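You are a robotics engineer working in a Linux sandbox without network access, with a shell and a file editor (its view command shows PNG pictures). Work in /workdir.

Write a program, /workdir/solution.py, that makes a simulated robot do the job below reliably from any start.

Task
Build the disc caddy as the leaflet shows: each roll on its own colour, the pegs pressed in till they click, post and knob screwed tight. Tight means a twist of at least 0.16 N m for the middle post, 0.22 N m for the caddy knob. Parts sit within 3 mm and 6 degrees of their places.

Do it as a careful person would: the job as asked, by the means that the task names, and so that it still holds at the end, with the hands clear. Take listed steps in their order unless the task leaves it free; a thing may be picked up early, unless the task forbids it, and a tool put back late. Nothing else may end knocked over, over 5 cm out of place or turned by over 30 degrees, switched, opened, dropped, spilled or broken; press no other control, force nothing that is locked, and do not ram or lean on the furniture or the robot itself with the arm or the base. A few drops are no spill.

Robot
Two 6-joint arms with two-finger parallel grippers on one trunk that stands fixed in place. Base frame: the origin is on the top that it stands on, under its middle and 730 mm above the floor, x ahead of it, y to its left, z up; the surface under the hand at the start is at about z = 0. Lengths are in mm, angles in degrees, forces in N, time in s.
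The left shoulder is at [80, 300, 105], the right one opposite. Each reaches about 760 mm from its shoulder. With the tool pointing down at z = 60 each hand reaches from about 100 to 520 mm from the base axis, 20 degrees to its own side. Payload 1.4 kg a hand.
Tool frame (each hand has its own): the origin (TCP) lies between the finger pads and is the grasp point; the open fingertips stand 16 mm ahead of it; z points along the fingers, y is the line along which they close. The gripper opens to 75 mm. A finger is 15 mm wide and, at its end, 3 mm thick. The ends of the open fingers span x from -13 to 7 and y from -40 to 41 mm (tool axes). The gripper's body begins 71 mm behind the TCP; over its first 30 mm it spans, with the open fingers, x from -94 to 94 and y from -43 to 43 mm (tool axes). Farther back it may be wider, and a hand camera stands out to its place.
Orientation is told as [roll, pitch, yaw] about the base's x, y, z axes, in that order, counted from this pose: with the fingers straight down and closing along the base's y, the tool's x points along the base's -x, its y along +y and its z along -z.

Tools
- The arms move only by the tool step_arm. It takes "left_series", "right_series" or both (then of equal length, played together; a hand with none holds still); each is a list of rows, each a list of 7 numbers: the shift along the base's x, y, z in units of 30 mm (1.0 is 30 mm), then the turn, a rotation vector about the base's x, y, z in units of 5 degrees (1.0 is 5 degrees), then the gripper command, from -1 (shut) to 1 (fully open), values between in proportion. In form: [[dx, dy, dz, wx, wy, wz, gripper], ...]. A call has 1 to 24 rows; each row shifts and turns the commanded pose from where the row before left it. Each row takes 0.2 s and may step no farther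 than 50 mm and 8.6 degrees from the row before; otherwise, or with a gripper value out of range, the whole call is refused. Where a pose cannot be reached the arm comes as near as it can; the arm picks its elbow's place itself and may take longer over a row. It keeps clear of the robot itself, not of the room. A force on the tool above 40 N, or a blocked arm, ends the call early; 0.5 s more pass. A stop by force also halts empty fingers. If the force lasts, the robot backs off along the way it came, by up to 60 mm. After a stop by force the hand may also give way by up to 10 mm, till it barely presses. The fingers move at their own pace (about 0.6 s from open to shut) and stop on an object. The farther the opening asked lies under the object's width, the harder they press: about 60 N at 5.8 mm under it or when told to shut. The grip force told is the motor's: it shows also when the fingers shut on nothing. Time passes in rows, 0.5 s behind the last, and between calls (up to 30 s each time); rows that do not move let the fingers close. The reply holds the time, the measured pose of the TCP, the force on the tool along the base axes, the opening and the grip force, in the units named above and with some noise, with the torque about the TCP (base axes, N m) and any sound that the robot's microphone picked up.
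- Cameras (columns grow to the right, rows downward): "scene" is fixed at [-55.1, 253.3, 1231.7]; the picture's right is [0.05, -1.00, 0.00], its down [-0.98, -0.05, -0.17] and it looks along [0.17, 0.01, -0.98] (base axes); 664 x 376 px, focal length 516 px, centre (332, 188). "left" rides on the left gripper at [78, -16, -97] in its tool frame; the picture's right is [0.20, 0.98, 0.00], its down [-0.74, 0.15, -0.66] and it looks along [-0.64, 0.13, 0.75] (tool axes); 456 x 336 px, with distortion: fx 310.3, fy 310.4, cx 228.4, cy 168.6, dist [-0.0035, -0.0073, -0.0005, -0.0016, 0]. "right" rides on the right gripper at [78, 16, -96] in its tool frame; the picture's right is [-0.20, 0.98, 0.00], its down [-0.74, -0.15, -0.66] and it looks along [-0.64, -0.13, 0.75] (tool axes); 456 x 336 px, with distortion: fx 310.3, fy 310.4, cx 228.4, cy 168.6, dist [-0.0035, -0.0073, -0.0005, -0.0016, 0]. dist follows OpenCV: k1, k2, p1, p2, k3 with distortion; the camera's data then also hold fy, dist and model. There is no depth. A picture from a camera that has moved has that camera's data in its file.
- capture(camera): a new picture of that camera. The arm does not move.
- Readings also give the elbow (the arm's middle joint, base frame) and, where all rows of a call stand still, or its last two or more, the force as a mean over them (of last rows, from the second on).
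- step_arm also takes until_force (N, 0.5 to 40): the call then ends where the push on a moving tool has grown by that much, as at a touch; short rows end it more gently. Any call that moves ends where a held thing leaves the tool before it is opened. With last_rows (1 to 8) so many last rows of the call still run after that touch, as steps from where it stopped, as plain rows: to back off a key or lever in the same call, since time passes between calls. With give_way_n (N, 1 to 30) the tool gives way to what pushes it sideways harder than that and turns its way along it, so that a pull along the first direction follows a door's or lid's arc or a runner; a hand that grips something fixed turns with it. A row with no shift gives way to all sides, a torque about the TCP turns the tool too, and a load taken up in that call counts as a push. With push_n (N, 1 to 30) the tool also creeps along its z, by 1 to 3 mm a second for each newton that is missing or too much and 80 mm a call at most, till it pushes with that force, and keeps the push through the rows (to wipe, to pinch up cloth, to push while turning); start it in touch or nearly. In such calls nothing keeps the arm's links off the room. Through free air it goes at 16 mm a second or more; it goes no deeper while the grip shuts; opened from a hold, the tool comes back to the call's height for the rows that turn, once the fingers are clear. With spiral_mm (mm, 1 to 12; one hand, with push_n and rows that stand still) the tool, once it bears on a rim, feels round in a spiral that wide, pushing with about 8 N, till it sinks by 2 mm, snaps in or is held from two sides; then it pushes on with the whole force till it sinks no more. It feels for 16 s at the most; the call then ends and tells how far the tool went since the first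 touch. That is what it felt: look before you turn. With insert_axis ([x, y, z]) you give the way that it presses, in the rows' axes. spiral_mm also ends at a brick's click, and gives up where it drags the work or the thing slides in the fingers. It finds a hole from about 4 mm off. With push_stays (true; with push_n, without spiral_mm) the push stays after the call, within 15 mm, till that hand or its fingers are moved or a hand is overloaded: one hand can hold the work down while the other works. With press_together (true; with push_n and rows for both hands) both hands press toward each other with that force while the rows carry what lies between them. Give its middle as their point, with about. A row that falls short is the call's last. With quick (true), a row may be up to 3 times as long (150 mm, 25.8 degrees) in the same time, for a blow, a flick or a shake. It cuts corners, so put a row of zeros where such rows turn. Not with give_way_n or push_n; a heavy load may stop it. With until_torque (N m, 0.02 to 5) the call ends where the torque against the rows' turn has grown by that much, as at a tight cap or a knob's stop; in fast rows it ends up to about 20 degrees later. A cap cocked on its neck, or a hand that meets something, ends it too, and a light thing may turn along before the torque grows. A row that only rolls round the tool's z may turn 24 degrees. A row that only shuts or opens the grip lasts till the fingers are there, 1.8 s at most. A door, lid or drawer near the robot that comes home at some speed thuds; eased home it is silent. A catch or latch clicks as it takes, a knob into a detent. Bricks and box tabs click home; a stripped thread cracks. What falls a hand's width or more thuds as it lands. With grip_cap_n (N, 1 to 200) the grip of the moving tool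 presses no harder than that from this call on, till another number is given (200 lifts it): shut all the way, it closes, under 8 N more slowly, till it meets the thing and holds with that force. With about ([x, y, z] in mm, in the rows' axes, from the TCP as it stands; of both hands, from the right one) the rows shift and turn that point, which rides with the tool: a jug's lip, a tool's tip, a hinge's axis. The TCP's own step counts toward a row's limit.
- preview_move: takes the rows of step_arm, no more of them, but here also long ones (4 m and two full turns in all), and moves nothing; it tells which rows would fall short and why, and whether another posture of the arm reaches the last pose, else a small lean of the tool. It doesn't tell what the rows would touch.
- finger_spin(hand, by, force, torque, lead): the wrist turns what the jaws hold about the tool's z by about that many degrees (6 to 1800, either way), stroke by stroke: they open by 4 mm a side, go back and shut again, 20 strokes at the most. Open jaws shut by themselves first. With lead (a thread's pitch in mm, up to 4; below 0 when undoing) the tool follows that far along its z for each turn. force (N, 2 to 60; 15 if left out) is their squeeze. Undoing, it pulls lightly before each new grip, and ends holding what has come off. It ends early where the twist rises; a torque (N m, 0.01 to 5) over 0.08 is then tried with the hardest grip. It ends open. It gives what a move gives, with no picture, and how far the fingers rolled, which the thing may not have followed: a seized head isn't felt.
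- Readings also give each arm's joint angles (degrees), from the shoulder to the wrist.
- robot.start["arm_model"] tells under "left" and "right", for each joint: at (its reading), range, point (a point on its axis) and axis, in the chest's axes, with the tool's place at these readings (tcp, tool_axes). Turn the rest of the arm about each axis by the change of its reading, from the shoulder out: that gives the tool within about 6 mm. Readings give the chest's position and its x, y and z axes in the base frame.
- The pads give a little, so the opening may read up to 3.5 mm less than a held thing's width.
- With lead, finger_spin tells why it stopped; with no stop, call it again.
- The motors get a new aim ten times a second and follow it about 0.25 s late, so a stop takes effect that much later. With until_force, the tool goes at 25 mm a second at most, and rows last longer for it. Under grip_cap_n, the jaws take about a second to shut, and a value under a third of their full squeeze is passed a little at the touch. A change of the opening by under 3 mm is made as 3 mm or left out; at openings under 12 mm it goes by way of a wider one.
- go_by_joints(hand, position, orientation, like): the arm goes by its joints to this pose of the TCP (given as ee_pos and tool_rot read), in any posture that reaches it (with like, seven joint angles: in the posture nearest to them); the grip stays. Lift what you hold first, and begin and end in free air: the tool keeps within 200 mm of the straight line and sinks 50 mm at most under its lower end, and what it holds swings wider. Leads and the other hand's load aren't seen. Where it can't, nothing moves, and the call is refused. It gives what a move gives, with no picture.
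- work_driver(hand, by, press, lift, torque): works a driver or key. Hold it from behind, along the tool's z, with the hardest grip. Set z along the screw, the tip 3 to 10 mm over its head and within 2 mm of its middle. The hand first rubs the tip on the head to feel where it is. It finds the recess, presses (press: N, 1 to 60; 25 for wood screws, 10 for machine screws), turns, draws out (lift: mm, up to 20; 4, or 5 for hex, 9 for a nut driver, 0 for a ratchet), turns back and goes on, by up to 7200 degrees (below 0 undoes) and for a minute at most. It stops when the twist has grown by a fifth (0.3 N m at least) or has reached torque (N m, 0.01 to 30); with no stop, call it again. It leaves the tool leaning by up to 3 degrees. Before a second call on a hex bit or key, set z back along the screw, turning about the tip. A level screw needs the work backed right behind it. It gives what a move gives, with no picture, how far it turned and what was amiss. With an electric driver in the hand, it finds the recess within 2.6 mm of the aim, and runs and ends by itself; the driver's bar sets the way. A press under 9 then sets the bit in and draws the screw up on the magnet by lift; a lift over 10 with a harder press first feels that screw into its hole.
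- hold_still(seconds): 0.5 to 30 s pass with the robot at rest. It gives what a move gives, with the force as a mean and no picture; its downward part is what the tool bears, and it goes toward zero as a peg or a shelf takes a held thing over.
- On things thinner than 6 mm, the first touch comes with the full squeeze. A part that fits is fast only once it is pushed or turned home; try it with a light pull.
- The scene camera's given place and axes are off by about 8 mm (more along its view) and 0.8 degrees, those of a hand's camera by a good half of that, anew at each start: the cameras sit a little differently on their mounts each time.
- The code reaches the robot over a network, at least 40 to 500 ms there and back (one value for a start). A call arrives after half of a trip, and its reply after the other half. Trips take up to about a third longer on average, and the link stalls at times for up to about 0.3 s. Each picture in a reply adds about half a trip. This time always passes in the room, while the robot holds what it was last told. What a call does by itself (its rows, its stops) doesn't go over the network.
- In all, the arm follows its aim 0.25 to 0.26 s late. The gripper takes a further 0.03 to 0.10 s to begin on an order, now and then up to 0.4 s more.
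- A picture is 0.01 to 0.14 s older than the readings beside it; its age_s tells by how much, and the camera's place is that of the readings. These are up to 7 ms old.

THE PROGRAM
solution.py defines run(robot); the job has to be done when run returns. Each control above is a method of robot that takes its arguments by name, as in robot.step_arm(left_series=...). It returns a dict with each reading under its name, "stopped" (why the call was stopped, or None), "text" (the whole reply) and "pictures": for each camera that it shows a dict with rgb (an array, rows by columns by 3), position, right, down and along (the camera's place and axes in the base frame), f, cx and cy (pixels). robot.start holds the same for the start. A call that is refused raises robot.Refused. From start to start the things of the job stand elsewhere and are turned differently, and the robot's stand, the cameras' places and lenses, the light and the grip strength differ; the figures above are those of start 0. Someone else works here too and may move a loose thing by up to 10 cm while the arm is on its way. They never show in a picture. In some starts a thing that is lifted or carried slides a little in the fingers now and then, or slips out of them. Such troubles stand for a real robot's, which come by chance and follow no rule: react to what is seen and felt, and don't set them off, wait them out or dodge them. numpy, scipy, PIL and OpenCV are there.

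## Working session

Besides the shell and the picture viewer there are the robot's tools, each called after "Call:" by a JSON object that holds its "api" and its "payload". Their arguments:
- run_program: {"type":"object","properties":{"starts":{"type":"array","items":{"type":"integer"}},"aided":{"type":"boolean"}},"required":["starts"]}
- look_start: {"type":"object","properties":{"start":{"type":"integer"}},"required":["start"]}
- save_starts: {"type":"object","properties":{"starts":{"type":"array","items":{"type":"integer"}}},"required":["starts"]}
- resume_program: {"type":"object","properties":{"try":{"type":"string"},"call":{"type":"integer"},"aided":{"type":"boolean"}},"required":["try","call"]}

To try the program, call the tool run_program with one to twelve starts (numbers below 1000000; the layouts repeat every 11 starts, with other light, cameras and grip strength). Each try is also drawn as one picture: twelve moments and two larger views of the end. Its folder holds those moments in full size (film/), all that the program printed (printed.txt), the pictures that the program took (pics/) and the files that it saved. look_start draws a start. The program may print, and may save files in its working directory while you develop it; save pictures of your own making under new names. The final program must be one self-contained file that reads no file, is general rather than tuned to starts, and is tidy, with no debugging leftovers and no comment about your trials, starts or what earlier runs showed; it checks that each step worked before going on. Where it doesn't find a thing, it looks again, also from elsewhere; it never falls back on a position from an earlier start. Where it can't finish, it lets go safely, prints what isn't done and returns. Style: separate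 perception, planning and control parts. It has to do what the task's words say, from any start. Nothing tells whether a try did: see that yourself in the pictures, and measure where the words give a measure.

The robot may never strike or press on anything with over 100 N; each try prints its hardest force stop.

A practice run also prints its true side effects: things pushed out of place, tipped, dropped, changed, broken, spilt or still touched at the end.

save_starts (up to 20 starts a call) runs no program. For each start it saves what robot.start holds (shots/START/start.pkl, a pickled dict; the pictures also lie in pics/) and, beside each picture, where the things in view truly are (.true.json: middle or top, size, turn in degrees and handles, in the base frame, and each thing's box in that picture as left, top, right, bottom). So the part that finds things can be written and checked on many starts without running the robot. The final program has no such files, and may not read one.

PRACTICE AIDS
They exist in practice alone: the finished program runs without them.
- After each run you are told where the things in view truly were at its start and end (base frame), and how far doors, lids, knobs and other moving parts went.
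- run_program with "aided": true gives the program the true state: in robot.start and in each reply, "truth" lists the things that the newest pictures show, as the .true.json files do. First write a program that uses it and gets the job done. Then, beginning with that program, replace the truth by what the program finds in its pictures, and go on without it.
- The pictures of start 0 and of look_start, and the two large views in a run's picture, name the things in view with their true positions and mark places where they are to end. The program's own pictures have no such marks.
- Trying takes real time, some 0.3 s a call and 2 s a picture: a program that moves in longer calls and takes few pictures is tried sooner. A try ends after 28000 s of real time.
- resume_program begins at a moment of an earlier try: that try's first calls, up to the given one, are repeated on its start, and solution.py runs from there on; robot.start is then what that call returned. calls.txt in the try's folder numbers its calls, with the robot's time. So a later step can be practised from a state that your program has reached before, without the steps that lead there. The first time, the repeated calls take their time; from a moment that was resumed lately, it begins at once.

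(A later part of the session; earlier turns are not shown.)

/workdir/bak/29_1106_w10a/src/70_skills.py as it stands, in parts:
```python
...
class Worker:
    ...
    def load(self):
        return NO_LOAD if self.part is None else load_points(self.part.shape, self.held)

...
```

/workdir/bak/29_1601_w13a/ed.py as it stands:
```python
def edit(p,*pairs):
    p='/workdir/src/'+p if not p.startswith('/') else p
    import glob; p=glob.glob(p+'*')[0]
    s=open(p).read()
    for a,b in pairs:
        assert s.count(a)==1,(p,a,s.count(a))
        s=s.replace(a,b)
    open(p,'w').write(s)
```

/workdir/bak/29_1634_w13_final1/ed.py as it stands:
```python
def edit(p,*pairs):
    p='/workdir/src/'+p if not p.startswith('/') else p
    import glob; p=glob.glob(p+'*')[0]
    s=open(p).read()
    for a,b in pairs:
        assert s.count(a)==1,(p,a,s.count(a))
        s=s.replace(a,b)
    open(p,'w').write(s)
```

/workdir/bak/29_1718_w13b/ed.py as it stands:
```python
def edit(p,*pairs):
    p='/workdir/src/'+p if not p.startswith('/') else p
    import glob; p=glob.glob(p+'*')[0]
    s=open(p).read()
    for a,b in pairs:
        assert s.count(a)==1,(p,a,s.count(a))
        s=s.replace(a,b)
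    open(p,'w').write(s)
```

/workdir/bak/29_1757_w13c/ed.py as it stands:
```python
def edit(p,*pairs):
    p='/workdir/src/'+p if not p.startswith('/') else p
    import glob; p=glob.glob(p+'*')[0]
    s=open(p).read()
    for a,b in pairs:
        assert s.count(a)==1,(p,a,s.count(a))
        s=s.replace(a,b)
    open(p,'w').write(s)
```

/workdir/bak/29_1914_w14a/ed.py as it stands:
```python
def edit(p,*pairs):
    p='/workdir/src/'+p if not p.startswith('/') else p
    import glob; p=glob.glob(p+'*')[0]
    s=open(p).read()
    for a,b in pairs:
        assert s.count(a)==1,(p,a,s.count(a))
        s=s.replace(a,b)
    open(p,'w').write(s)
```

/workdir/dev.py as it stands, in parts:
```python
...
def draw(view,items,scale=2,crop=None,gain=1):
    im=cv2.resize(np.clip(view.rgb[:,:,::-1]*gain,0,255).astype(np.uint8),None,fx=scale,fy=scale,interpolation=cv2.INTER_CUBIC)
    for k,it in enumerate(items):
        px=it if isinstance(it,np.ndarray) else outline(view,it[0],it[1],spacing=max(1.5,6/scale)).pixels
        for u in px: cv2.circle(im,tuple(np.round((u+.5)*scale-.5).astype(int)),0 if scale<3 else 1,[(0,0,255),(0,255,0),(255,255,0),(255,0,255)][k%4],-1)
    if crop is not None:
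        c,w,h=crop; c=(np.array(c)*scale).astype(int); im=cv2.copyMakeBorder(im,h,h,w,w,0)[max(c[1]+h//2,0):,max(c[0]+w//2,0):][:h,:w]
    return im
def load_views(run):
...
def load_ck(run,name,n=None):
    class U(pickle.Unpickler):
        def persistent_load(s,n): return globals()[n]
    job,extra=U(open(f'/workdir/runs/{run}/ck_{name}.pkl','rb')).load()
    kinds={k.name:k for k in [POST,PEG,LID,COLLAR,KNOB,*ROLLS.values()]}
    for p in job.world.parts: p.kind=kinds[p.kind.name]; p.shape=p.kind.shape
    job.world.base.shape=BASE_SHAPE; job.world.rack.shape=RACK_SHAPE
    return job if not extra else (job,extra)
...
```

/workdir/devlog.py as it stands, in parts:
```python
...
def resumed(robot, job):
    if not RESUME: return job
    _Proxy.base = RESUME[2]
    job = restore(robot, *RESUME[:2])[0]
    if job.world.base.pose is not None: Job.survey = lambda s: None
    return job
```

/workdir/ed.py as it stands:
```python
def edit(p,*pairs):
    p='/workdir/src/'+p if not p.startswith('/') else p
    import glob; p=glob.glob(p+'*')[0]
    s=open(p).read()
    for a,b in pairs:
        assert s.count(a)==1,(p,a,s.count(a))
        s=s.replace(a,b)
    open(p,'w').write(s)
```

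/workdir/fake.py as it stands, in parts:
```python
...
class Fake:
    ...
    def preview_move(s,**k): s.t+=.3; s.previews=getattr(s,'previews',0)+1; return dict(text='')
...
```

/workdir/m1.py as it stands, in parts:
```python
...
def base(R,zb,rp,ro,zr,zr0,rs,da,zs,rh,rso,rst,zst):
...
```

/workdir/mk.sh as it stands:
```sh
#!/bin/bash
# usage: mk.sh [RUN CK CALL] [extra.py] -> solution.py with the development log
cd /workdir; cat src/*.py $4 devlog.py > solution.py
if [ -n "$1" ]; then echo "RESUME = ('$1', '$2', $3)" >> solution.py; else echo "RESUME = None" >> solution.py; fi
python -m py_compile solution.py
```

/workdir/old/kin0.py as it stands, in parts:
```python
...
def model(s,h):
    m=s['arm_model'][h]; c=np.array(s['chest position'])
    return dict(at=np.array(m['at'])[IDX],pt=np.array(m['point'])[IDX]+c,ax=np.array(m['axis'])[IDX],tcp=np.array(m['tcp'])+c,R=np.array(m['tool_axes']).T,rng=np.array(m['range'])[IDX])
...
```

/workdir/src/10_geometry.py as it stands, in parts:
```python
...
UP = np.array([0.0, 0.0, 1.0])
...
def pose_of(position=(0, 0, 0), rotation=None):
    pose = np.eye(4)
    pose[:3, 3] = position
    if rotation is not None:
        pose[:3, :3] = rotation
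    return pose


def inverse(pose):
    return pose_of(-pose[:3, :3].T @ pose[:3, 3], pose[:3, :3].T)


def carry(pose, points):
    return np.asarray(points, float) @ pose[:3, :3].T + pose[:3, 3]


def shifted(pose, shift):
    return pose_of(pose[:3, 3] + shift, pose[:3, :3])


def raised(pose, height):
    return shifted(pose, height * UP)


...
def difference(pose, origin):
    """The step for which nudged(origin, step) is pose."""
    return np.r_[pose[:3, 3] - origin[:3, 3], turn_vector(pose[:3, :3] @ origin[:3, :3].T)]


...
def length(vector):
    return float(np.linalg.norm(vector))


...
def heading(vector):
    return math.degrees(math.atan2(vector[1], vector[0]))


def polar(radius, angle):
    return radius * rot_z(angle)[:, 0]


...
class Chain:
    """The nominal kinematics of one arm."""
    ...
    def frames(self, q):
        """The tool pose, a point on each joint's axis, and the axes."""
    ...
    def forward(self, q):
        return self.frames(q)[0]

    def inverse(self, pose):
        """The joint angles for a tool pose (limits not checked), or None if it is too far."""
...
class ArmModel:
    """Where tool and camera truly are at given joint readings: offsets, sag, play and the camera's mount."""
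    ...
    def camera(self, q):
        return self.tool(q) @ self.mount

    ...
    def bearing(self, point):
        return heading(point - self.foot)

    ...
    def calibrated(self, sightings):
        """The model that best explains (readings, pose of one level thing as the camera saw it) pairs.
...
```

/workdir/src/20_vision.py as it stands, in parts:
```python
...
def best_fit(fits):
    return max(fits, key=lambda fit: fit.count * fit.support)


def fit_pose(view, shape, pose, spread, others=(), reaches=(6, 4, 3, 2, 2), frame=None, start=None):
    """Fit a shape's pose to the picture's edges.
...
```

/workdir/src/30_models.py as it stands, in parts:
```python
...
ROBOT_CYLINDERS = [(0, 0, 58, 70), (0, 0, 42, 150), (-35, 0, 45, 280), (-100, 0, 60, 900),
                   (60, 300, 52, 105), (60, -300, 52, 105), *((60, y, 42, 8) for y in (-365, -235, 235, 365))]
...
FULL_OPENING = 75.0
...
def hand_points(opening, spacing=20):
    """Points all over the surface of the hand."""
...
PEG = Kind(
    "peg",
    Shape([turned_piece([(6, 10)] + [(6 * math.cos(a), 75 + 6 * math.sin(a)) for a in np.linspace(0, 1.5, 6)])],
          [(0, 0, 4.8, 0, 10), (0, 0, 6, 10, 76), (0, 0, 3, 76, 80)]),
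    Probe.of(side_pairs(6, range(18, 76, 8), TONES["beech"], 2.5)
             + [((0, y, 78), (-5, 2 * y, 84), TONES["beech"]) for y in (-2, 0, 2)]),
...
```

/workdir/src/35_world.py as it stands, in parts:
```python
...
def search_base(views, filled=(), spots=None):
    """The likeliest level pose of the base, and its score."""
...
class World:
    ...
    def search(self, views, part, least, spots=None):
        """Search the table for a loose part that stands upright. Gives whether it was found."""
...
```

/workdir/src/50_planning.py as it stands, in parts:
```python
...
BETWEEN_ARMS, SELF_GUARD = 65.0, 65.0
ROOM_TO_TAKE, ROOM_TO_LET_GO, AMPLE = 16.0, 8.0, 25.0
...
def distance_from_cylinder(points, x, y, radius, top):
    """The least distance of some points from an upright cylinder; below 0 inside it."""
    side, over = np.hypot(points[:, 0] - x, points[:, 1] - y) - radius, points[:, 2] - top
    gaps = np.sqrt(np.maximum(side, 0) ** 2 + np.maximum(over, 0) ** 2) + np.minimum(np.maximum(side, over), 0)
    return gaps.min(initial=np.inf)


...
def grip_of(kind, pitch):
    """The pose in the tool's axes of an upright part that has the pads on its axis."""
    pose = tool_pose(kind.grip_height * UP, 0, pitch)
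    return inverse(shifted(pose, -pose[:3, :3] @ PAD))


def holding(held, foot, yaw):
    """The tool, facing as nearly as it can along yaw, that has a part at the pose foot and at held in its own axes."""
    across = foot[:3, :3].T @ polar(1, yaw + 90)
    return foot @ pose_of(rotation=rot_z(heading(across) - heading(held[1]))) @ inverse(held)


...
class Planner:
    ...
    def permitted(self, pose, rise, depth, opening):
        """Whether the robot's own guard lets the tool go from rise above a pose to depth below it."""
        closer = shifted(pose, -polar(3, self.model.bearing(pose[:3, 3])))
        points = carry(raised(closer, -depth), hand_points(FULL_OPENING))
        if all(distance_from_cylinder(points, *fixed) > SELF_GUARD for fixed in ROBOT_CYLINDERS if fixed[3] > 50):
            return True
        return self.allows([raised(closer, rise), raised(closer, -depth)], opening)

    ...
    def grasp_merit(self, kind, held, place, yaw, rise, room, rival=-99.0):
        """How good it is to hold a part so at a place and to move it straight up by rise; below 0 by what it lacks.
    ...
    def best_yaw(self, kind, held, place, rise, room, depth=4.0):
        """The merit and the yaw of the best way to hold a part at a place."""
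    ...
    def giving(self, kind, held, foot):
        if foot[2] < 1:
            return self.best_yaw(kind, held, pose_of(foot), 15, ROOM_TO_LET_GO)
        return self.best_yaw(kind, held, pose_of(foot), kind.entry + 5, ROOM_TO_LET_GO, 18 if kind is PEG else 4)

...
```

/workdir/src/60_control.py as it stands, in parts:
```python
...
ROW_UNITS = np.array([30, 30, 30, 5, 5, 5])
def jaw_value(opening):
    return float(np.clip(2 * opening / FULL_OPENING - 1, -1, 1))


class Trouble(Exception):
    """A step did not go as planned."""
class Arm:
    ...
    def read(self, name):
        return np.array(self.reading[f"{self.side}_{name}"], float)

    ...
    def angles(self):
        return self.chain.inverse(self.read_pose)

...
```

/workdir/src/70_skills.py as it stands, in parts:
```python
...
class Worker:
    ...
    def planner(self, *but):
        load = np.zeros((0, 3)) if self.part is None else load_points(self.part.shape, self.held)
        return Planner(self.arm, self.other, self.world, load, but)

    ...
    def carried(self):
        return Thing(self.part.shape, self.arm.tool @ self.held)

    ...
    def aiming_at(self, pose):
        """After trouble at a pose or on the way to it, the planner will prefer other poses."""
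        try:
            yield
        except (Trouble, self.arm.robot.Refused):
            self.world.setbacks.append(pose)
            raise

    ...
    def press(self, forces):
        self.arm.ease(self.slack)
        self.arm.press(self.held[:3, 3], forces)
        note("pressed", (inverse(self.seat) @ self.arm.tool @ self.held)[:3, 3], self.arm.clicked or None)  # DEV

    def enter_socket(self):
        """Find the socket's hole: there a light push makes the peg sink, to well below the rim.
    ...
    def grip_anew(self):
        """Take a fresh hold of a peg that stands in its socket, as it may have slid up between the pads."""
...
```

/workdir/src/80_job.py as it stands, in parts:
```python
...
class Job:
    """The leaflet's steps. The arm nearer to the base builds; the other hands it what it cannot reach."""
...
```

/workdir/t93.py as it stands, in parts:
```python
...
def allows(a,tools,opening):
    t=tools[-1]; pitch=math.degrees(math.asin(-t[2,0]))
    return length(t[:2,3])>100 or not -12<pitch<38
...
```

View /tmp/v171b.png

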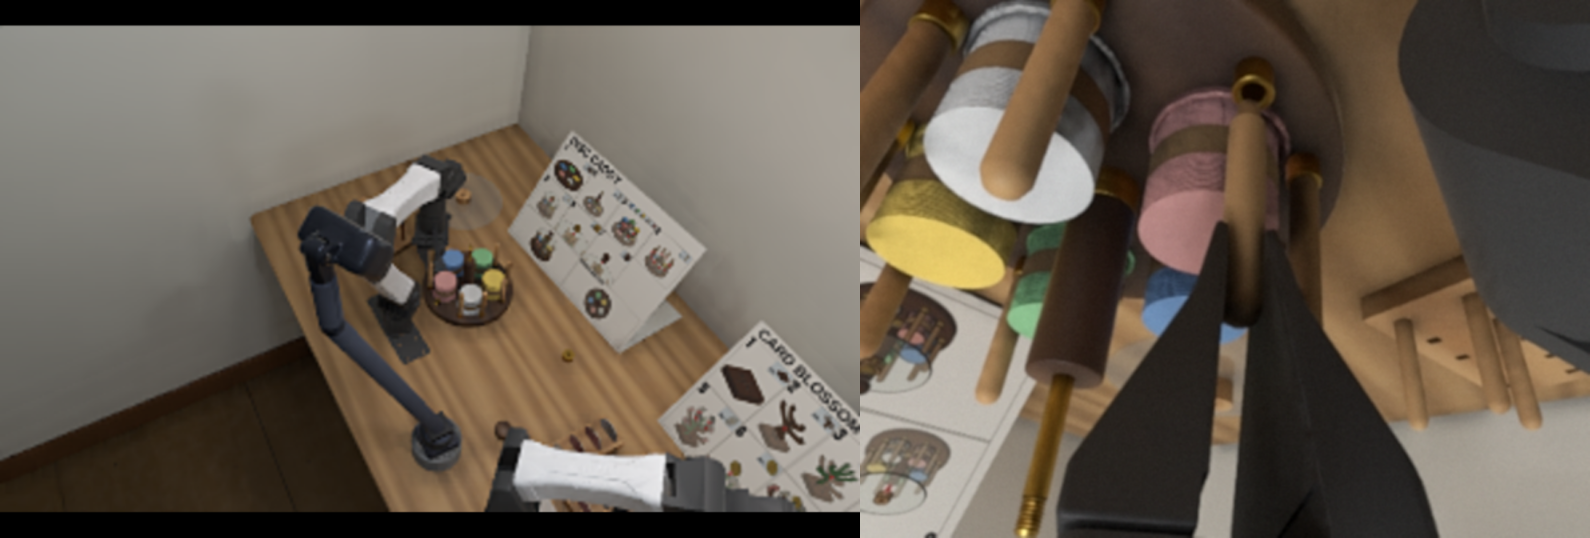

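```bash
cd /workdir && cat > /tmp/clickf.py <<'E'
import glob,re,numpy as np,collections
per=collections.defaultdict(list)
for f in sorted(glob.glob('/workdir/runs/0[567]*/notes.txt')):
    if int(f.split('/')[-2][:3])<59: continue
    presses=0;k=0
    for l in open(f):
        t=l.split('] ',1)[-1]
        if t.startswith('down 3'): presses=0;k=0
        elif t.startswith('press ['): k+=1
        elif t.startswith('pressed'):
            if 'True' in t: per[f].append((9,14)[k-1] if presses==0 else 14+5*k)
            presses+=1;k=0
a=np.concatenate(list(per.values())); print(sorted(collections.Counter(a.tolist()).items())); print('max per run',sorted(collections.Counter(max(v) for v in per.values()).items()))
E
python3 /tmp/clickf.py
cat > x5.py <<'E'
def run(robot):
    job = resumed(robot, Job(robot)); w = job.builder; arm = w.arm; world = job.world
    seats = [carry(world.base.pose, p.seat) for p in world.pegs if not p.mounted]
    seat = min(seats, key=lambda s: length((s - arm.model.foot)[:2])); print(seat)
    pl = w.planner()
    F = (0, 9, 14, 19, 24, 29, 34, 39, 44)
    for pitch in (0, 8, 16, 24, 32, 40):
        held = grip_of(PEG, pitch); out = []
        for twist in range(-120, 121, 15):
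            yaw = arm.model.bearing(seat) + twist
            merit = pl.grasp_merit(PEG, held, pose_of(seat), yaw, 15, ROOM_TO_LET_GO)
            if merit < 0: continue
            tool = holding(held, pose_of(seat + 3 * UP), yaw); q = arm.model.angles(tool)
            start, points, axes = arm.chain.frames(q)
            yields = (np.cross(carry(start, held[:3, 3]) - points, -UP / 1000) * axes).sum(1) / arm.STIFFNESS
            via = shifted(start, polar(120, arm.model.bearing(seat)))
            poses = [arm.command, via] + [arm.chain.forward(q + f * yields) for f in F]
            rows = [[*(difference(b, a) / ROW_UNITS).tolist(), jaw_value(12)] for a, b in zip(poses, poses[1:])]
            text = robot.preview_move(left_series=rows)["text"]
            short = re.search(r"fall short: row ([\d, ]+)", text)
            bad = [int(x) for x in short[1].replace(',', ' ').split() if int(x) > 1] if short else []
            out.append(f"{twist}:{round(merit)}/{'ok' if not bad else F[bad[0] - 2]}{'' if not bad or 'would meet' in text else '*'}")
        print(pitch, ' '.join(out))
E
./mk.sh 074_start171 12 612 x5.py
```

```text
[(14, 114), (19, 437), (24, 248), (29, 37)]
max per run [(19, 2), (24, 54), (29, 29)]
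```

Call:
{"api": "resume_program", "payload": {"try": "074_start171", "call": 612, "aided": true}}

```text
start 171: the program ran to its end; ended at 827 s after 25 calls; force stops 0; side effects: none; picture: runs/075_start171/film.png
truly, at the start (base frame, mm): caddy base middle [248.0, 312.0, 18.0], turned -97.0 degrees; disc roll middle [270.0, 44.0, 24.0], turned 84.0 degrees; disc roll middle [156.0, 136.0, 24.0], turned 78.0 degrees; disc roll middle [254.0, 148.0, 24.0], turned 94.0 degrees; disc roll middle [190.0, 52.0, 24.0], turned 84.0 degrees; disc roll middle [374.0, 140.0, 24.0], turned 101.0 degrees; caddy lid middle [385.0, 576.0, 13.0], turned 86.0 degrees; brass collar middle [352.0, 52.0, 8.0], turned 107.0 degrees; guide peg middle [95.0, 658.0, 48.0], turned 104.0 degrees; guide peg middle [105.0, 619.0, 48.0], turned 104.0 degrees; guide peg middle [114.0, 581.0, 48.0], turned 104.0 degrees; guide peg middle [124.0, 542.0, 48.0], turned 104.0 degrees; guide peg middle [134.0, 503.0, 48.0], turned 104.0 degrees; guide peg middle [141.0, 670.0, 48.0], turned 104.0 degrees; guide peg middle [151.0, 631.0, 48.0], turned 104.0 degrees; guide peg middle [161.0, 592.0, 48.0], turned 104.0 degrees
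truly, at the end (base frame, mm): caddy base middle [248.0, 312.0, 18.0], turned -97.0 degrees; disc roll middle [192.0, 318.0, 46.0], turned -98.0 degrees; disc roll middle [224.0, 259.0, 46.0], turned 64.0 degrees; disc roll middle [291.0, 271.0, 46.0], turned 130.0 degrees; disc roll middle [299.0, 339.0, 46.0], turned 141.0 degrees; disc roll middle [237.0, 368.0, 46.0], turned -171.0 degrees; caddy lid middle [385.0, 576.0, 13.0], turned 86.0 degrees; brass collar middle [352.0, 52.0, 8.0], turned 107.0 degrees; guide peg middle [293.0, 236.0, 64.0], turned -61.0 degrees; guide peg middle [191.0, 245.0, 64.0], turned 33.0 degrees; guide peg middle [168.0, 346.0, 64.0], turned 86.0 degrees; guide peg middle [334.0, 332.0, 64.0], turned 117.0 degrees; guide peg middle [328.0, 271.0, 65.0], turned 28.0 degrees; guide peg middle [235.0, 224.0, 65.0], turned 10.0 degrees; guide peg middle [181.0, 514.0, 48.0], turned 104.0 degrees; middle post middle [248.0, 312.0, 94.0], turned 169.0 degrees
[165.35264691 295.94589568  24.4       ]
0 -90:29/39 -75:31/ok -60:33/ok -45:34/ok 60:34/ok 75:31/ok 90:29/34
8 -75:30/29 -60:33/29 -45:35/34 45:31/34 60:35/29 75:32/24
16 -75:28/24 -60:32/14 -45:35/14 45:39/14 60:35/14 75:31/19
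24 -60:29/9 -45:33/9 45:39/9 60:33/9
32 -45:29/9 45:29/9
40
```

```bash
cd /workdir && sed -n '/^\[714 /,/^\[738 /p' runs/074_start171/notes.txt | cut -c1-250 | head -12; echo ...; sed -n '/^\[752 /,/^\[830 /p' runs/074_start171/notes.txt | cut -c1-230 | sed -n '1,6p;30,32p'; python3 - <<'E'
import pickle,numpy as np
s,L=pickle.load(open('/workdir/runs/074_start171/log.pkl','rb'))
for e in L:
    if e['kind'] in('step_arm','preview_move') and (714<=e['n']<=721 or 750<=e['n']<=755):
        k=[x for x in e['args'] if x.endswith('series')][0]; r=e['r']; side=k.split('_')[0]
        if e['kind']=='step_arm': print(e['n'],(np.array(e['args'][k]).sum(0)[:6]*[30,30,30,5,5,5]).round(1),r[side+'_ee_pos'],r[side+'_tool_rot'],r['stopped'])
        else: print(e['n'],(np.array(e['args'][k])[:,:6]*[30,30,30,5,5,5]).round(0).tolist())
E
```

```text
[714 p99 t912]   ! step_arm ["left hand out of reach, approached as far as the arm can: row 2 (row 2: the arm would meet the robot's body; short by 3.0 mm and 1.0 degrees)"]
[714 p99 t912] press [-0.3  -0.4  -0.5  -0.2   0.09  0.17] [ 0.6  1.5 10.2] False
[714 p99 t912] pressed [-1.38 -0.58  4.05] None
[714 p99 t912] TROUBLE the peg did not click
[721 p100 t920]   ! preview_move ["left hand would fall short: row 3 (row 3: the arm would meet the robot's body; short by 26.0 mm and 0.0 degrees; no clear posture reaches the last pose from here; it does with the tool turned by [-10.0, 11.0, 1.0] d
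[722 p100 t920]   ! preview_move ["left hand would fall short: row 3 (row 3: the arm would meet the robot's body; short by 27.0 mm and 0.0 degrees; no clear posture reaches the last pose from here; it does with the tool turned by [0.0, 15.0, 3.0] deg
[723 p100 t920]   ! preview_move ["left hand would fall short: row 3 (row 3: the arm would meet the robot's body; short by 24.0 mm and 0.0 degrees; no clear posture reaches the last pose from here; it does with the tool turned by [-9.0, 12.0, 1.0] de
[724 p100 t920]   ! preview_move ["left hand would fall short: row 3 (row 3: the arm would meet the robot's body; short by 29.0 mm and 0.0 degrees; no clear posture reaches the last pose from here; it does with the tool turned by [-1.0, 15.0, 3.0] de
[725 p100 t920]   ! preview_move ["left hand would fall short: row 3 (row 3: the arm would meet the robot's body; short by 29.0 mm and 0.0 degrees; no clear posture reaches the last pose from here; it does with the tool turned by [-3.0, 14.0, 3.0] de
[726 p100 t920]   ! preview_move ["left hand would fall short: row 3 (row 3: the arm would meet the robot's body; short by 28.0 mm and 0.0 degrees; no clear posture reaches the last pose from here; it does with the tool turned by [0.0, 15.0, -2.0] de
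[727 p100 t920]   ! preview_move ["left hand would fall short: row 3 (row 3: the arm would meet the robot's body; short by 28.0 mm and 0.0 degrees; no clear posture reaches the last pose from here; it does with the tool turned by [1.0, 15.0, -2.0] de
[728 p100 t920]   ! preview_move ["left hand would fall short: row 3 (row 3: the arm would meet the robot's body; short by 28.0 mm and 0.0 degrees; no clear posture reaches the last pose from here; it does with the tool turned by [3.0, 15.0, -2.0] de
...
[752 p103 t942] locate peg [ 0.82 -0.01 -0.14] 0.82 70 0.44
[753 p103 t942]   ! preview_move ["left hand would fall short: row 3 (row 3: the arm would meet the robot's body; short by 5.0 mm and 0.0 degrees; no clear posture reaches the last pose from here; it does with the tool turned by [
[754 p103 t942]   ! preview_move ["left hand would fall short: row 3 (row 3: the arm would meet the robot's body; short by 8.0 mm and 0.0 degrees; no clear posture reaches the last pose from here; it does with the tool turned by [
[755 p103 t942]   ! preview_move ["left hand would fall short: row 3 (row 3: the arm would meet the robot's body; short by 28.0 mm and 0.0 degrees; no clear posture reaches the last pose from here; it does with the tool turned by 
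[756 p103 t942]   ! preview_move ["left hand would fall short: row 3 (row 3: the arm would meet the robot's body; short by 28.0 mm and 0.0 degrees; no clear posture reaches the last pose from here; it does with the tool turned by 
[757 p103 t942]   ! preview_move ["left hand would fall short: row 3 (row 3: the arm would meet the robot's body; short by 11.0 mm and 0.0 degrees; no clear posture reaches the last pose from here; it does with the tool turned by 
[781 p103 t942]   ! preview_move ["left hand would fall short: row 3 (row 3: the arm would meet the robot's body; short by 26.0 mm and 0.0 degrees; no clear posture reaches the last pose from here; it does with the tool turned by 
[782 p103 t942]   ! preview_move ["left hand would fall short: row 3 (row 3: the arm would meet the robot's body; short by 31.0 mm and 0.0 degrees; no clear posture reaches the last pose from here; it does with the tool turned by 
[783 p103 t942]   ! preview_move ["left hand would fall short: row 3 (row 3: the arm would meet the robot's body; short by 25.0 mm and 0.0 degrees; no clear posture reaches the last pose from here; it does with the tool turned by 
714 [-4.9 -0.5 -3.4 -0.2  1.4  0.1] [156.8, 297.1, 98.6] [2.4, -15.0, 40.9] None
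715 [ 5.6  0.9  4.7  0.4 -1.7  0.1] [157.0, 297.2, 98.7] [2.4, -15.1, 40.9] None
716 [0. 0. 0. 0. 0. 0.] [156.9, 297.4, 98.8] [2.5, -15.1, 40.9] None
718 [ 3.600e+00 -4.000e-01  1.275e+02 -2.300e+00 -2.770e+01  1.000e-01] [156.0, 298.2, 219.4] [-19.2, -32.1, 50.1] None
719 [ 4.9 -1.4 10.2 -0.5 -6.1 -0.2] [160.7, 296.3, 229.9] [-25.1, -35.2, 53.0] None
720 [ 1.6  1.  -9.2  0.5  2.4  0.3] [161.7, 297.7, 222.8] [-23.4, -34.5, 52.7] None
721 [[106.0, -13.0, -122.0, 1.0, 31.0, -0.0], [-123.0, 14.0, -0.0, 2.0, 2.0, -1.0], [-0.0, 0.0, -33.0, 0.0, 0.0, -0.0]]
750 [ 1.2 -0.7  6.  -0.1 -0.1  0.4] [203.2, 7.9, 72.9] [2.0, -15.5, -66.9] None
751 [0. 0. 0. 0. 0. 0.] [203.0, 7.8, 72.4] [2.0, -15.4, -66.9] None
753 [[67.0, 283.0, 30.0, 15.0, 10.0, 18.0], [-121.0, 11.0, 1.0, 2.0, 1.0, -2.0], [-0.0, 0.0, -33.0, 0.0, 0.0, 0.0]]
754 [[67.0, 283.0, 30.0, 15.0, 9.0, 13.0], [-121.0, 11.0, 1.0, 2.0, 1.0, -2.0], [-0.0, 0.0, -33.0, 0.0, 0.0, 0.0]]
755 [[67.0, 280.0, 30.0, 2.0, 21.0, 122.0], [-125.0, 11.0, 0.0, 1.0, 2.0, -2.0], [-0.0, -0.0, -33.0, -0.0, 0.0, -0.0]]
```

```bash
cd /workdir && python3 - <<'E'
from ed import edit
edit('10',
('''    def weight_torques(self, q):''',
'''    def pushing(self, q, point, force):
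        """The joints' aims that make the tool at q push straight down at a point of it.

        Each aim leads by as much as its joint yields under that force, so the tool keeps its place and its lean."""
        tool, points, axes = self.frames(q)
        return q + force * (np.cross(carry(tool, point) - points, -UP / 1000) * axes).sum(1) / JOINT_STIFFNESS

    def weight_torques(self, q):'''))
edit('60',
('''    STIFFNESS = np.radians([80, 80, 80, 10, 10, 10])
''',''),
('''until a click is heard or the tool gives way.

        Each joint's aim leads by as much as it yields under that force, so the tool keeps its place and its lean."""
        q = self.angles
        start, points, axes = self.chain.frames(q)
        yields = (np.cross(carry(start, point) - points, -UP / 1000) * axes).sum(1) / self.STIFFNESS
        aims = [self.chain.forward(q + force * yields) for force in (0, *forces)]
''','''until a click is heard or the tool gives way."""
        aims = [self.chain.forward(self.chain.pushing(self.angles, point, force)) for force in (0, *forces)]
'''),
('''difference(self.read_pose, start)''','''difference(self.read_pose, aims[0])'''))
edit('50',
('''    def permitted(self, pose, rise, depth, opening):
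        """Whether the robot's own guard lets the tool go from rise above a pose to depth below it."""
        closer = shifted(pose, -polar(3, self.model.bearing(pose[:3, 3])))
        points = carry(raised(closer, -depth), hand_points(FULL_OPENING))
        if all(distance_from_cylinder(points, *fixed) > SELF_GUARD for fixed in ROBOT_CYLINDERS if fixed[3] > 50):
            return True
        return self.allows([raised(closer, rise), raised(closer, -depth)], opening)
''','''    def permitted(self, pose, heights, opening, push=None):
        """Whether the robot's own guard lets the tool go through heights over a pose, and then push (point, force)."""
        closer = shifted(pose, -polar(3, self.model.bearing(pose[:3, 3])))
        tools = [raised(closer, height) for height in heights]
        if push is not None:
            tools.append(self.model.tool(self.model.chain.pushing(self.model.angles(tools[-1]), *push)))
        points = carry(tools[-1], hand_points(FULL_OPENING))
        if all(distance_from_cylinder(points, *fixed) > SELF_GUARD for fixed in ROBOT_CYLINDERS if fixed[3] > 50):
            return True
        return self.allows(tools, opening)
'''),
('''    def best_yaw(self, kind, held, place, rise, room, depth=4.0):''','''    def best_yaw(self, kind, held, place, rise, room, depth=4.0, push=None):'''),
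('''            if best[0] < -2 or self.permitted(holding(held, place, best[1]), rise, depth, kind.grip_width + room):
''','''            pose = holding(held, place, best[1])
            if best[0] < -2 or self.permitted(pose, (rise, -depth), kind.grip_width + room, push):
'''),
('''        return self.best_yaw(kind, held, pose_of(foot), kind.entry + 5, ROOM_TO_LET_GO, 18 if kind is PEG else 4)
''','''        ending = (0, (held[:3, 3], PEG_PUSH)) if kind is PEG else ()
        return self.best_yaw(kind, held, pose_of(foot), kind.entry + 5, ROOM_TO_LET_GO, *ending)

    @functools.cache
    def giving_merit(self, kind, pitch, foot):
        return self.giving(kind, grip_of(kind, pitch), np.array(foot))[0]
'''),
('''self.permitted(holding(held, pose_of(foot), yaw), 2, 2, kind''','''self.permitted(holding(held, pose_of(foot), yaw), (2, -2), kind'''),
('''min(merit, self.giving(kind, grip, goal)[0])''','''min(merit, self.giving_merit(kind, pitch, tuple(goal)))'''),
('''ROOM_TO_TAKE, ROOM_TO_LET_GO, AMPLE = 16.0, 8.0, 25.0
''','''ROOM_TO_TAKE, ROOM_TO_LET_GO, AMPLE = 16.0, 8.0, 25.0
PEG_PUSH = 30.0
'''))
edit('70',
('''        arm.clicked = False
        self.enter_socket()
        for attempt in range(3):
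            skidded = length((self.carried.position - self.seat[:3, 3])[:2]) > (3.5 if attempt else 6)
            if arm.clicked or skidded:
                break
            if attempt:
                self.grip_anew()
            self.press(range(19, 45, 5))
        if not arm.clicked:
            raise Trouble("the peg did not click")
''','''        arm.clicked = False
        with self.aiming_at(arm.tool):
            self.enter_socket()
            for attempt in range(3):
                skidded = length((self.carried.position - self.seat[:3, 3])[:2]) > (3.5 if attempt else 6)
                if arm.clicked or skidded:
                    break
                if attempt:
                    self.grip_anew()
                self.press(range(19, 45, 5))
            if not arm.clicked:
                raise Trouble("the peg did not click")
'''))
E
sed -n 1,20p src/10_geometry.py; grep -n "JOINT_RANGE =" -A3 src/10_geometry.py
cat > /tmp/h171.py <<'E'
exec(open('/workdir/dev.py').read())
s,L,V=load_views('074_start171')
job=load_ck('074_start171','12'); w=job.world
ims=[]
for k in range(104,112):
    v=V[k]; v.cast=np.zeros(3)
    pose,score=search_base([v],w.filled)
    fit=fit_pose(v,w.caddy_shape,pose,[30,30,30,6,6,6],reaches=(20,14,10,6,4,3,2,2))
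    print(k,round(score,2),pose[:3,3],round(heading(pose[:3,0])),'|',fit.pose[:3,3],round(heading(fit.pose[:3,0])),round(fit.support,2),fit.count)
    ims.append(draw(v,[(w.caddy_shape,fit.pose)],1))
print(w.base.position,heading(w.base.pose[:3,0]))
cv2.imwrite('/tmp/h171.png',np.vstack([np.hstack(ims[:4]),np.hstack(ims[4:])]))
E
python3 /tmp/h171.py
```

```text
# ======================================================================================
# Geometry and kinematics (mm, degrees; a pose is a 4 x 4 matrix)
# ======================================================================================

UP = np.array([0.0, 0.0, 1.0])
TOOL_DOWN = np.diag([-1.0, 1.0, -1.0])
JOINT_RANGE = np.array([[-148, 173], [-88, 118], [2, 175], [-88, 88], [2, 178], [-118, 118]], float)
UPPER_ARM, FOREARM, WRIST = 264.0, np.array([245.0, 0.0, 60.0]), 74.0
WRIST_TO_TCP = np.array([-44.05, 0.0, -166.3])


def rot_x(angle):
    c, s = math.cos(math.radians(angle)), math.sin(math.radians(angle))
    return np.array([[1, 0, 0], [0, c, -s], [0, s, c]])


def rot_y(angle):
    c, s = math.cos(math.radians(angle)), math.sin(math.radians(angle))
    return np.array([[c, 0, s], [0, 1, 0], [-s, 0, c]])

7:JOINT_RANGE = np.array([[-148, 173], [-88, 118], [2, 175], [-88, 88], [2, 178], [-118, 118]], float)
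8-UPPER_ARM, FOREARM, WRIST = 264.0, np.array([245.0, 0.0, 60.0]), 74.0
9-WRIST_TO_TCP = np.array([-44.05, 0.0, -166.3])
10-
104 0.13 [145. 420.   0.] -162 | [153.67 425.08  -1.91] -160 0.45 143
105 0.14 [160. 390.   0.] 168 | [152.36 417.51  -4.61] 171 0.41 141
106 0.11 [175. 350.   0.] 108 | [179.04 310.93  20.91] 106 0.41 348
107 0.32 [250. 350.   0.] 24 | [248.5  330.06  20.2 ] 27 0.84 698
108 0.31 [260. 350.   0.] 18 | [249.27 330.56  23.79] 27 0.88 535
109 0.31 [255. 345.   0.] 24 | [246.48 331.21  21.23] 27 0.88 769
110 0.08 [ 25. 700.   0.] 66 | [ 52.07 658.36  10.1 ] 63 0.34 122
111 0.3 [255. 350.   0.] 36 | [244.18 320.14  15.36] 27 0.56 417
[252.27 309.72   0.  ] 29.087386708878356
```

View /tmp/h171.png

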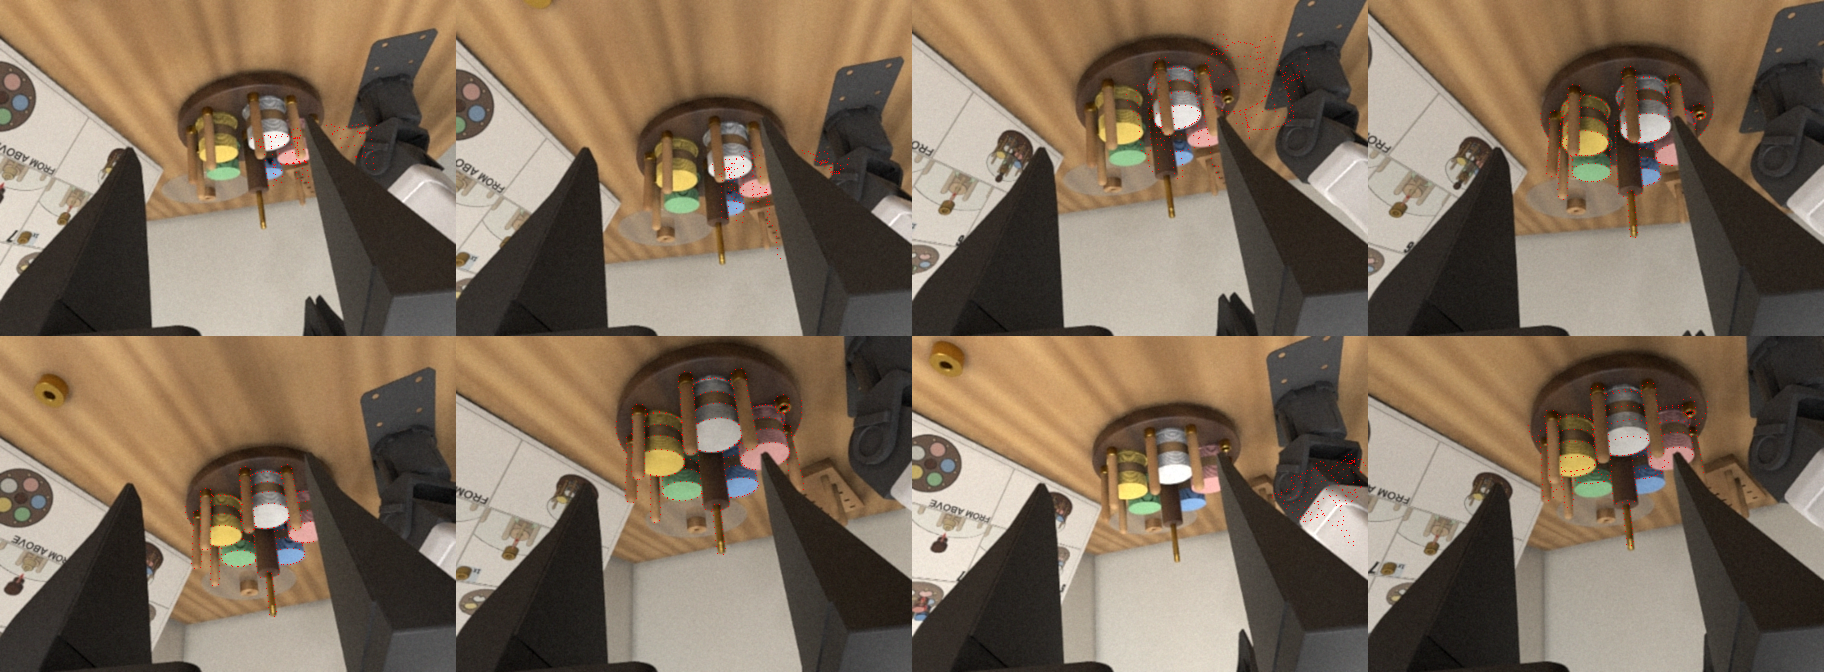

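```bash
cd /workdir && python3 - <<'E'
from ed import edit
edit('10',('''UPPER_ARM, FOREARM, WRIST =''','''JOINT_STIFFNESS = np.radians([80, 80, 80, 10, 10, 10])
UPPER_ARM, FOREARM, WRIST ='''))
E
grep -n "def best_fit" -A8 src/20_vision.py; grep -n "def fit_pose" -A42 src/20_vision.py
cat > /tmp/h171.py <<'E'
exec(open('/workdir/dev.py').read())
import time
def sight(w,view):
    known=w.base.pose
    starts=[shifted(known,view.pose[:3,:2]@shift) for shift in itertools.product((0,-25,25),repeat=2)]
    return best_fit(fit_pose(view,w.caddy_shape,start,[30,30,30,6,6,6],reaches=(20,14,10,6,4,3,2,2)) for start in starts)
for run,ck,rng in (('074_start171','12',[*range(104,112),*range(115,123)]),('069_start165','13',range(182,198))):
    s,L,V=load_views(run); job=load_ck(run,ck); w=job.world; S=[]
    arm=job.helper.arm
    for k in rng:
        v=V[k]; v.cast=np.zeros(3); t=time.time()
        fit=sight(w,v)
        print(k,fit.pose[:3,3],round(heading(fit.pose[:3,0])),round(fit.support,2),fit.count,round(time.time()-t,1))
        if fit.support>0.6: S.append((v.angles,inverse(v.pose)@fit.pose))
        if k in (111,122,189,197):
            if len(S)>3:
                m,b,mi=arm.model.calibrated(S); print('  cal',m.errors,b[:3,3],mi,'known',w.base.position)
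            S=[]
E
python3 /tmp/h171.py
```

```text
175:def best_fit(fits):
176-    return max(fits, key=lambda fit: fit.count * fit.support)
177-
178-
179-def fit_pose(view, shape, pose, spread, others=(), reaches=(6, 4, 3, 2, 2), frame=None, start=None):
180-    """Fit a shape's pose to the picture's edges.
181-
182-    spread is the doubt about pose, along and about the axes of frame (or the vertical through its origin)."""
183-    frame = pose_of(pose[:3, 3]) if frame is None else frame
179:def fit_pose(view, shape, pose, spread, others=(), reaches=(6, 4, 3, 2, 2), frame=None, start=None):
180-    """Fit a shape's pose to the picture's edges.
181-
182-    spread is the doubt about pose, along and about the axes of frame (or the vertical through its origin)."""
183-    frame = pose_of(pose[:3, 3]) if frame is None else frame
184-    basis = np.kron(np.eye(2), frame[:3, :3].T)
185-    basis[:3, 3:] = frame[:3, :3].T @ np.radians(np.cross(np.eye(3), frame[:3, 3] - pose[:3, 3])).T
186-    prior = np.diag(np.r_[np.zeros(6), EDGE_BIAS ** -2])
187-    prior[:6, :6] = basis.T @ np.diag(np.asarray(spread, float) ** -2.0) @ basis
188-    fit = Fit(pose if start is None else start, 0.0, 0)
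189-    for reach in reaches:
190-        line = outline(view, shape, fit.pose, others)
191-        if len(line.points) < 8:
192-            return Fit(pose, 0.0, 0)
193-        gap, strength = nearest_edges(view, line, reach)
194-        rates = view.pixel_rates(line.points, line.normals)
195-        rates = np.c_[rates, np.radians(np.cross(line.points - fit.pose[:3, 3], rates)), np.ones(len(gap))]
196-        trust = np.clip((strength - FAINT_EDGE / 2) / (3 * FAINT_EDGE), 0, 1)
197-        drift, step = np.r_[difference(fit.pose, pose), 0], np.zeros(7)
198-        for tolerance in (reach / 2, reach / 3, reach / 4, reach / 4):
199-            weight = trust / (1 + ((gap - rates @ step) / tolerance) ** 2)
200-            weighted = rates.T * weight
201-            step = np.linalg.solve(weighted @ rates + prior, weighted @ gap - prior @ drift)
202-        agrees = (abs(gap - rates @ step) < 1.0) & (strength > FAINT_EDGE)
203-        fit = Fit(nudged(fit.pose, step[:6]), float(agrees.mean()), int(agrees.sum()))
204-    return fit
205-
206-
207-@dataclass
208-class Piece:
209-    """A convex set of points whose outline shows as an edge, between the heights of span."""
210-    points: np.ndarray
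211-    contrast: tuple = (0.0, 0.0, 0.0)
212-    span: tuple = (-np.inf, np.inf)
213-
214-
215-def turned_piece(profile, centre=(0, 0), **keywords):
216-    """A body of revolution from (radius, height) pairs."""
217-    count = int(12 * math.sqrt(max(radius for radius, _ in profile)))
218-    angles = np.arange(count) * 2 * np.pi / count
219-    rings = [np.c_[centre[0] + r * np.cos(angles), centre[1] + r * np.sin(angles), np.full(count, z)]
220-             for r, z in profile]
221-    return Piece(np.vstack(rings), **keywords)
104 [250.86 329.02  23.01] 28 0.85 549 1.5
105 [251.18 328.68  20.6 ] 27 0.85 570 1.4
106 [251.77 328.77  21.77] 27 0.84 673 1.4
107 [248.5  330.05  20.2 ] 27 0.84 698 1.7
108 [249.24 330.51  23.81] 27 0.88 534 1.4
109 [246.47 331.2   21.24] 27 0.88 769 1.7
110 [250.05 329.81  27.12] 27 0.86 506 1.4
111 [248.5  331.07  22.87] 27 0.88 699 1.8
  cal [ 0.13  0.87  0.37  2.06 -0.48 -1.78 -0.01 -0.02  0.12  0.2   0.06  0.34] [238.73 312.68  -0.06] [1.04 1.68 3.36 0.8  2.6  0.5  2.2  2.28] known [252.27 309.72   0.  ]
115 [254.23 327.51  22.49] 27 0.87 567 1.2
116 [251.09 328.97  21.1 ] 27 0.84 560 1.5
117 [251.3  328.78  22.21] 27 0.84 653 1.5
118 [248.25 330.05  20.4 ] 27 0.84 703 1.6
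119 [248.86 329.78  23.3 ] 27 0.87 523 1.5
120 [246.95 331.56  21.12] 27 0.87 758 1.7
121 [250.37 330.31  27.49] 27 0.83 477 1.4
122 [247.74 331.16  22.91] 27 0.89 696 1.5
  cal [ 0.09  0.23  1.2   1.56 -0.34 -2.1   0.01 -0.05  0.36 -0.66 -0.07  0.31] [238.67 311.61   0.01] [2.2  2.41 1.25 1.66 2.9  0.52 1.66 1.09] known [252.27 309.72   0.  ]
182 [284.68 444.55  24.97] 35 0.62 352 1.5
183 [286.16 450.51  27.6 ] 35 0.84 519 1.4
184 [276.8  429.55  26.56] 37 0.53 265 1.3
185 [285.47 450.92  28.03] 35 0.81 459 1.4
186 [281.52 455.38  37.85] 35 0.86 400 1.4
187 [279.53 445.74  28.71] 35 0.68 333 1.3
188 [280.28 446.16  31.26] 35 0.67 309 1.3
189 [283.61 454.44  32.9 ] 35 0.83 453 1.4
  cal [17.96  1.83  0.9  -1.6  -1.07  2.45 -0.1  -0.11  6.32 -0.16  0.01  0.1 ] [ 34.28 461.72   0.06] [19.61  4.12  1.27  5.1  59.25 51.83  2.5 ] known [285.27 427.23   0.  ]
190 [284.74 442.5   21.92] 36 0.58 320 1.3
191 [286.02 450.09  26.97] 35 0.84 524 1.4
192 [278.19 432.77  23.89] 36 0.59 285 1.3
193 [285.6  449.6   28.51] 35 0.81 461 1.5
194 [280.87 455.17  38.06] 35 0.87 409 1.4
195 [280.91 448.28  30.57] 35 0.62 304 1.3
196 [282.5  455.61  36.95] 35 0.9 431 1.3
197 [283.81 454.68  32.7 ] 35 0.86 479 1.4
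  cal [ 4.7   0.38  0.23  1.76 -1.72  2.37 -0.01  0.14  1.31  0.13  0.06 -0.11] [206.29 446.44  -0.02] [ 0.59  1.12  0.71 42.33  1.38  1.14] known [285.27 427.23   0.  ]
```

```bash
cd /workdir && cat > /tmp/cal2.py <<'E'
exec(open('/workdir/dev.py').read())
for run in ('048_start81','060_start101','062_start123','069_start158','063_start135','059_start91','044_start46','042_start26'):
    s,L=pickle.load(open(f'/workdir/runs/{run}/log.pkl','rb'))
    views={e['pic']:e for e in L if e['kind']=='view'}
    fits={}
    for e in L:
        if e['kind']=='fit' and e['name']=='base' and e['support']>0.6: fits[e['pic']]=e
    side=views[min(fits)]['side']
    pics=[p for p in sorted(fits) if views[p]['side']==side]
    cal=[p for p in pics if not views[p]['errors'].any()][-8:]
    test=[p for p in pics if views[p]['errors'].any() and fits[p]['count']>500]
    S=lambda ps:[(views[p]['angles'],inverse(fits[p]['cam'])@fits[p]['pose']) for p in ps]
    m0=ArmModel(Chain(side),views[cal[0]]['mount'])
    s8=S(cal); out=[]
    for it in range(2):
        m,b,mi=m0.calibrated(s8)
        d=np.array([difference(m.camera(q)@seen,b) for q,seen in S(test)])
        print(run,len(s8),len(test),'worst',mi.max().round(1),'rms',np.sqrt((d**2).mean(0)),'err',m.errors.round(1))
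        del s8[mi.argmax()]
E
python3 /tmp/cal2.py
```

```text
048_start81 8 34 worst 53.2 rms [2.6  0.95 1.19 0.52 0.33 0.44] err [-1.4 -0.2 -2.6  3.6  2.2  0.4 -0.   0.7 -1.1 -2.   0.4  0.7]
048_start81 7 34 worst 11.5 rms [2.56 1.22 1.17 0.43 0.33 0.41] err [ 2.5 -0.1 -2.5  3.6  2.3  0.6 -0.   0.6 -1.2 -1.7  0.3  0.6]
060_start101 8 29 worst 34.6 rms [1.53 0.68 0.78 0.28 0.35 0.24] err [ 9.6 -0.7 -0.5  3.4  0.6  2.2  0.1  0.3 -0.1 -0.5  0.3  0.3]
060_start101 7 29 worst 4.4 rms [2.26 0.54 0.87 0.25 0.37 0.22] err [-0.  -0.8 -0.8  3.4  0.7  2.4  0.1  0.3 -0.3 -0.4  0.1  0.4]
062_start123 8 36 worst 31.1 rms [1.66 1.29 1.03 0.29 0.3  0.37] err [12.8 -0.6 -0.8  3.3  0.6  2.1  0.   0.3 -0.1 -0.4  0.2  0.2]
062_start123 7 36 worst 5.4 rms [3.12 1.31 1.32 0.23 0.38 0.38] err [-0.2 -0.6 -0.2  3.6  0.7  2.2  0.   0.2 -0.6 -0.3  0.1  0.2]
069_start158 8 27 worst 24.7 rms [2.41 1.09 0.57 0.31 0.43 0.27] err [-3.1 -0.4 -0.8  3.8  2.3 -0.2  0.   0.3 -0.2 -1.3  0.3  0.4]
069_start158 7 27 worst 6.0 rms [1.51 0.92 0.82 0.41 0.34 0.29] err [-0.1 -0.4 -0.5  3.6  2.3 -0.1  0.1  0.2  0.4 -0.5  0.1  0.3]
063_start135 8 17 worst 21.2 rms [2.1  0.95 0.53 0.53 0.54 0.44] err [-3.2 -0.3 -0.7  2.8 -0.9  1.7  0.   0.3 -0.4 -1.1  0.2  0.5]
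063_start135 7 17 worst 3.8 rms [0.6  1.45 0.75 0.6  0.68 0.47] err [-0.1 -0.3  1.1  2.5 -0.9  1.7 -0.  -0.1  0.8 -0.6  0.1  0.2]
059_start91 8 24 worst 16.6 rms [2.58 1.09 0.44 0.43 0.46 0.28] err [-1.2 -0.2  0.1  2.8 -1.   1.6 -0.   0.1 -0.7 -0.9  0.1  0.5]
059_start91 7 24 worst 4.5 rms [1.03 1.56 0.42 0.55 0.41 0.31] err [-0.2 -0.2  1.3  2.5 -0.9  1.6 -0.  -0.1  0.5 -0.4 -0.   0.3]
044_start46 8 22 worst 20.3 rms [2.01 1.22 0.91 0.34 0.39 0.46] err [ 2.1 -0.4 -0.8  3.6  0.6  1.7  0.   0.3 -1.2 -1.2  0.4  0.1]
044_start46 7 22 worst 8.2 rms [2.19 1.27 0.85 0.35 0.42 0.43] err [ 1.2 -0.2 -1.5  3.5  0.6  1.8  0.   0.4 -1.2 -0.7  0.2  0.3]
042_start26 8 47 worst 22.7 rms [2.28 0.84 0.56 0.41 0.32 0.67] err [-2.1 -0.3 -0.5  3.8  2.3  0.9  0.   0.2 -1.  -1.3  0.3  0.5]
042_start26 7 47 worst 12.7 rms [2.29 0.93 0.64 0.41 0.31 0.63] err [ 1.3 -0.3 -0.8  3.8  2.4  0.9  0.   0.3 -1.  -0.9  0.2  0.6]
```

```bash
cd /workdir && python3 - <<'E'
from ed import edit
edit('10',('''    ERROR_SPREAD = np.r_[np.full(6, 2.5), 0.2, 0.2, 1.0, 1.0, 0.2, 0.5]
''','''    # The first joint's offset cannot be told from views of one thing, so it is held at zero
    ERROR_SPREAD = np.r_[0.02, np.full(5, 2.5), 0.2, 0.2, 1.0, 1.0, 0.2, 0.5]
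'''))
E
python3 /tmp/cal2.py | awk 'NR%2==1'; python3 /tmp/h171.py | grep cal
```

```text
048_start81 8 34 worst 53.3 rms [2.83 0.96 1.21 0.5  0.34 0.44] err [-0.  -0.3 -2.2  3.6  2.2  0.5 -0.   0.6 -1.2 -2.   0.4  0.7]
060_start101 8 29 worst 33.7 rms [1.46 0.71 0.78 0.28 0.36 0.24] err [ 0.  -0.7 -0.5  3.3  0.6  2.2  0.   0.3 -0.1 -0.5  0.3  0.3]
062_start123 8 36 worst 29.8 rms [1.7  1.27 0.99 0.29 0.31 0.37] err [ 0.  -0.6 -0.7  3.3  0.6  2.1  0.   0.3 -0.1 -0.3  0.2  0.2]
069_start158 8 27 worst 24.1 rms [2.35 1.26 0.55 0.31 0.44 0.27] err [-0.  -0.4 -0.7  3.8  2.3 -0.2  0.   0.3 -0.3 -1.2  0.3  0.4]
063_start135 8 17 worst 20.5 rms [2.2  0.94 0.51 0.51 0.54 0.44] err [-0.  -0.3 -0.6  2.8 -0.9  1.7 -0.   0.2 -0.4 -1.1  0.2  0.5]
059_start91 8 24 worst 16.3 rms [2.61 1.08 0.45 0.43 0.46 0.28] err [-0.  -0.2  0.1  2.8 -1.   1.6 -0.   0.1 -0.7 -0.9  0.1  0.5]
044_start46 8 22 worst 19.9 rms [1.97 1.25 0.92 0.33 0.39 0.47] err [ 0.  -0.4 -0.7  3.6  0.6  1.7  0.   0.3 -1.2 -1.2  0.5  0.1]
042_start26 8 47 worst 22.4 rms [2.3  0.86 0.56 0.41 0.31 0.67] err [-0.  -0.3 -0.5  3.8  2.3  0.8  0.   0.2 -1.  -1.3  0.4  0.5]
  cal [ 0.    0.87  0.37  2.06 -0.48 -1.78 -0.01 -0.02  0.12  0.2   0.06  0.34] [240.11 312.28  -0.06] [1.04 1.68 3.36 0.8  2.6  0.5  2.2  2.28] known [252.27 309.72   0.  ]
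  cal [ 0.    0.23  1.2   1.56 -0.34 -2.1   0.01 -0.05  0.36 -0.66 -0.07  0.31] [239.59 311.35   0.01] [2.2  2.42 1.25 1.66 2.9  0.52 1.66 1.09] known [252.27 309.72   0.  ]
  cal [ 0.    0.48  2.47 -3.1  -0.78  2.26 -0.07 -0.08  7.56 -0.05  0.05  0.48] [270.64 429.44   0.09] [18.59  4.27  1.55  4.29 55.64 48.51  3.71] known [285.27 427.23   0.  ]
  cal [ 0.    0.37  0.26  1.75 -1.73  2.37 -0.01  0.14  1.3   0.13  0.06 -0.12] [266.8  431.81  -0.02] [ 0.58  0.86  0.72 41.31  1.38  1.24] known [285.27 427.23   0.  ]
```

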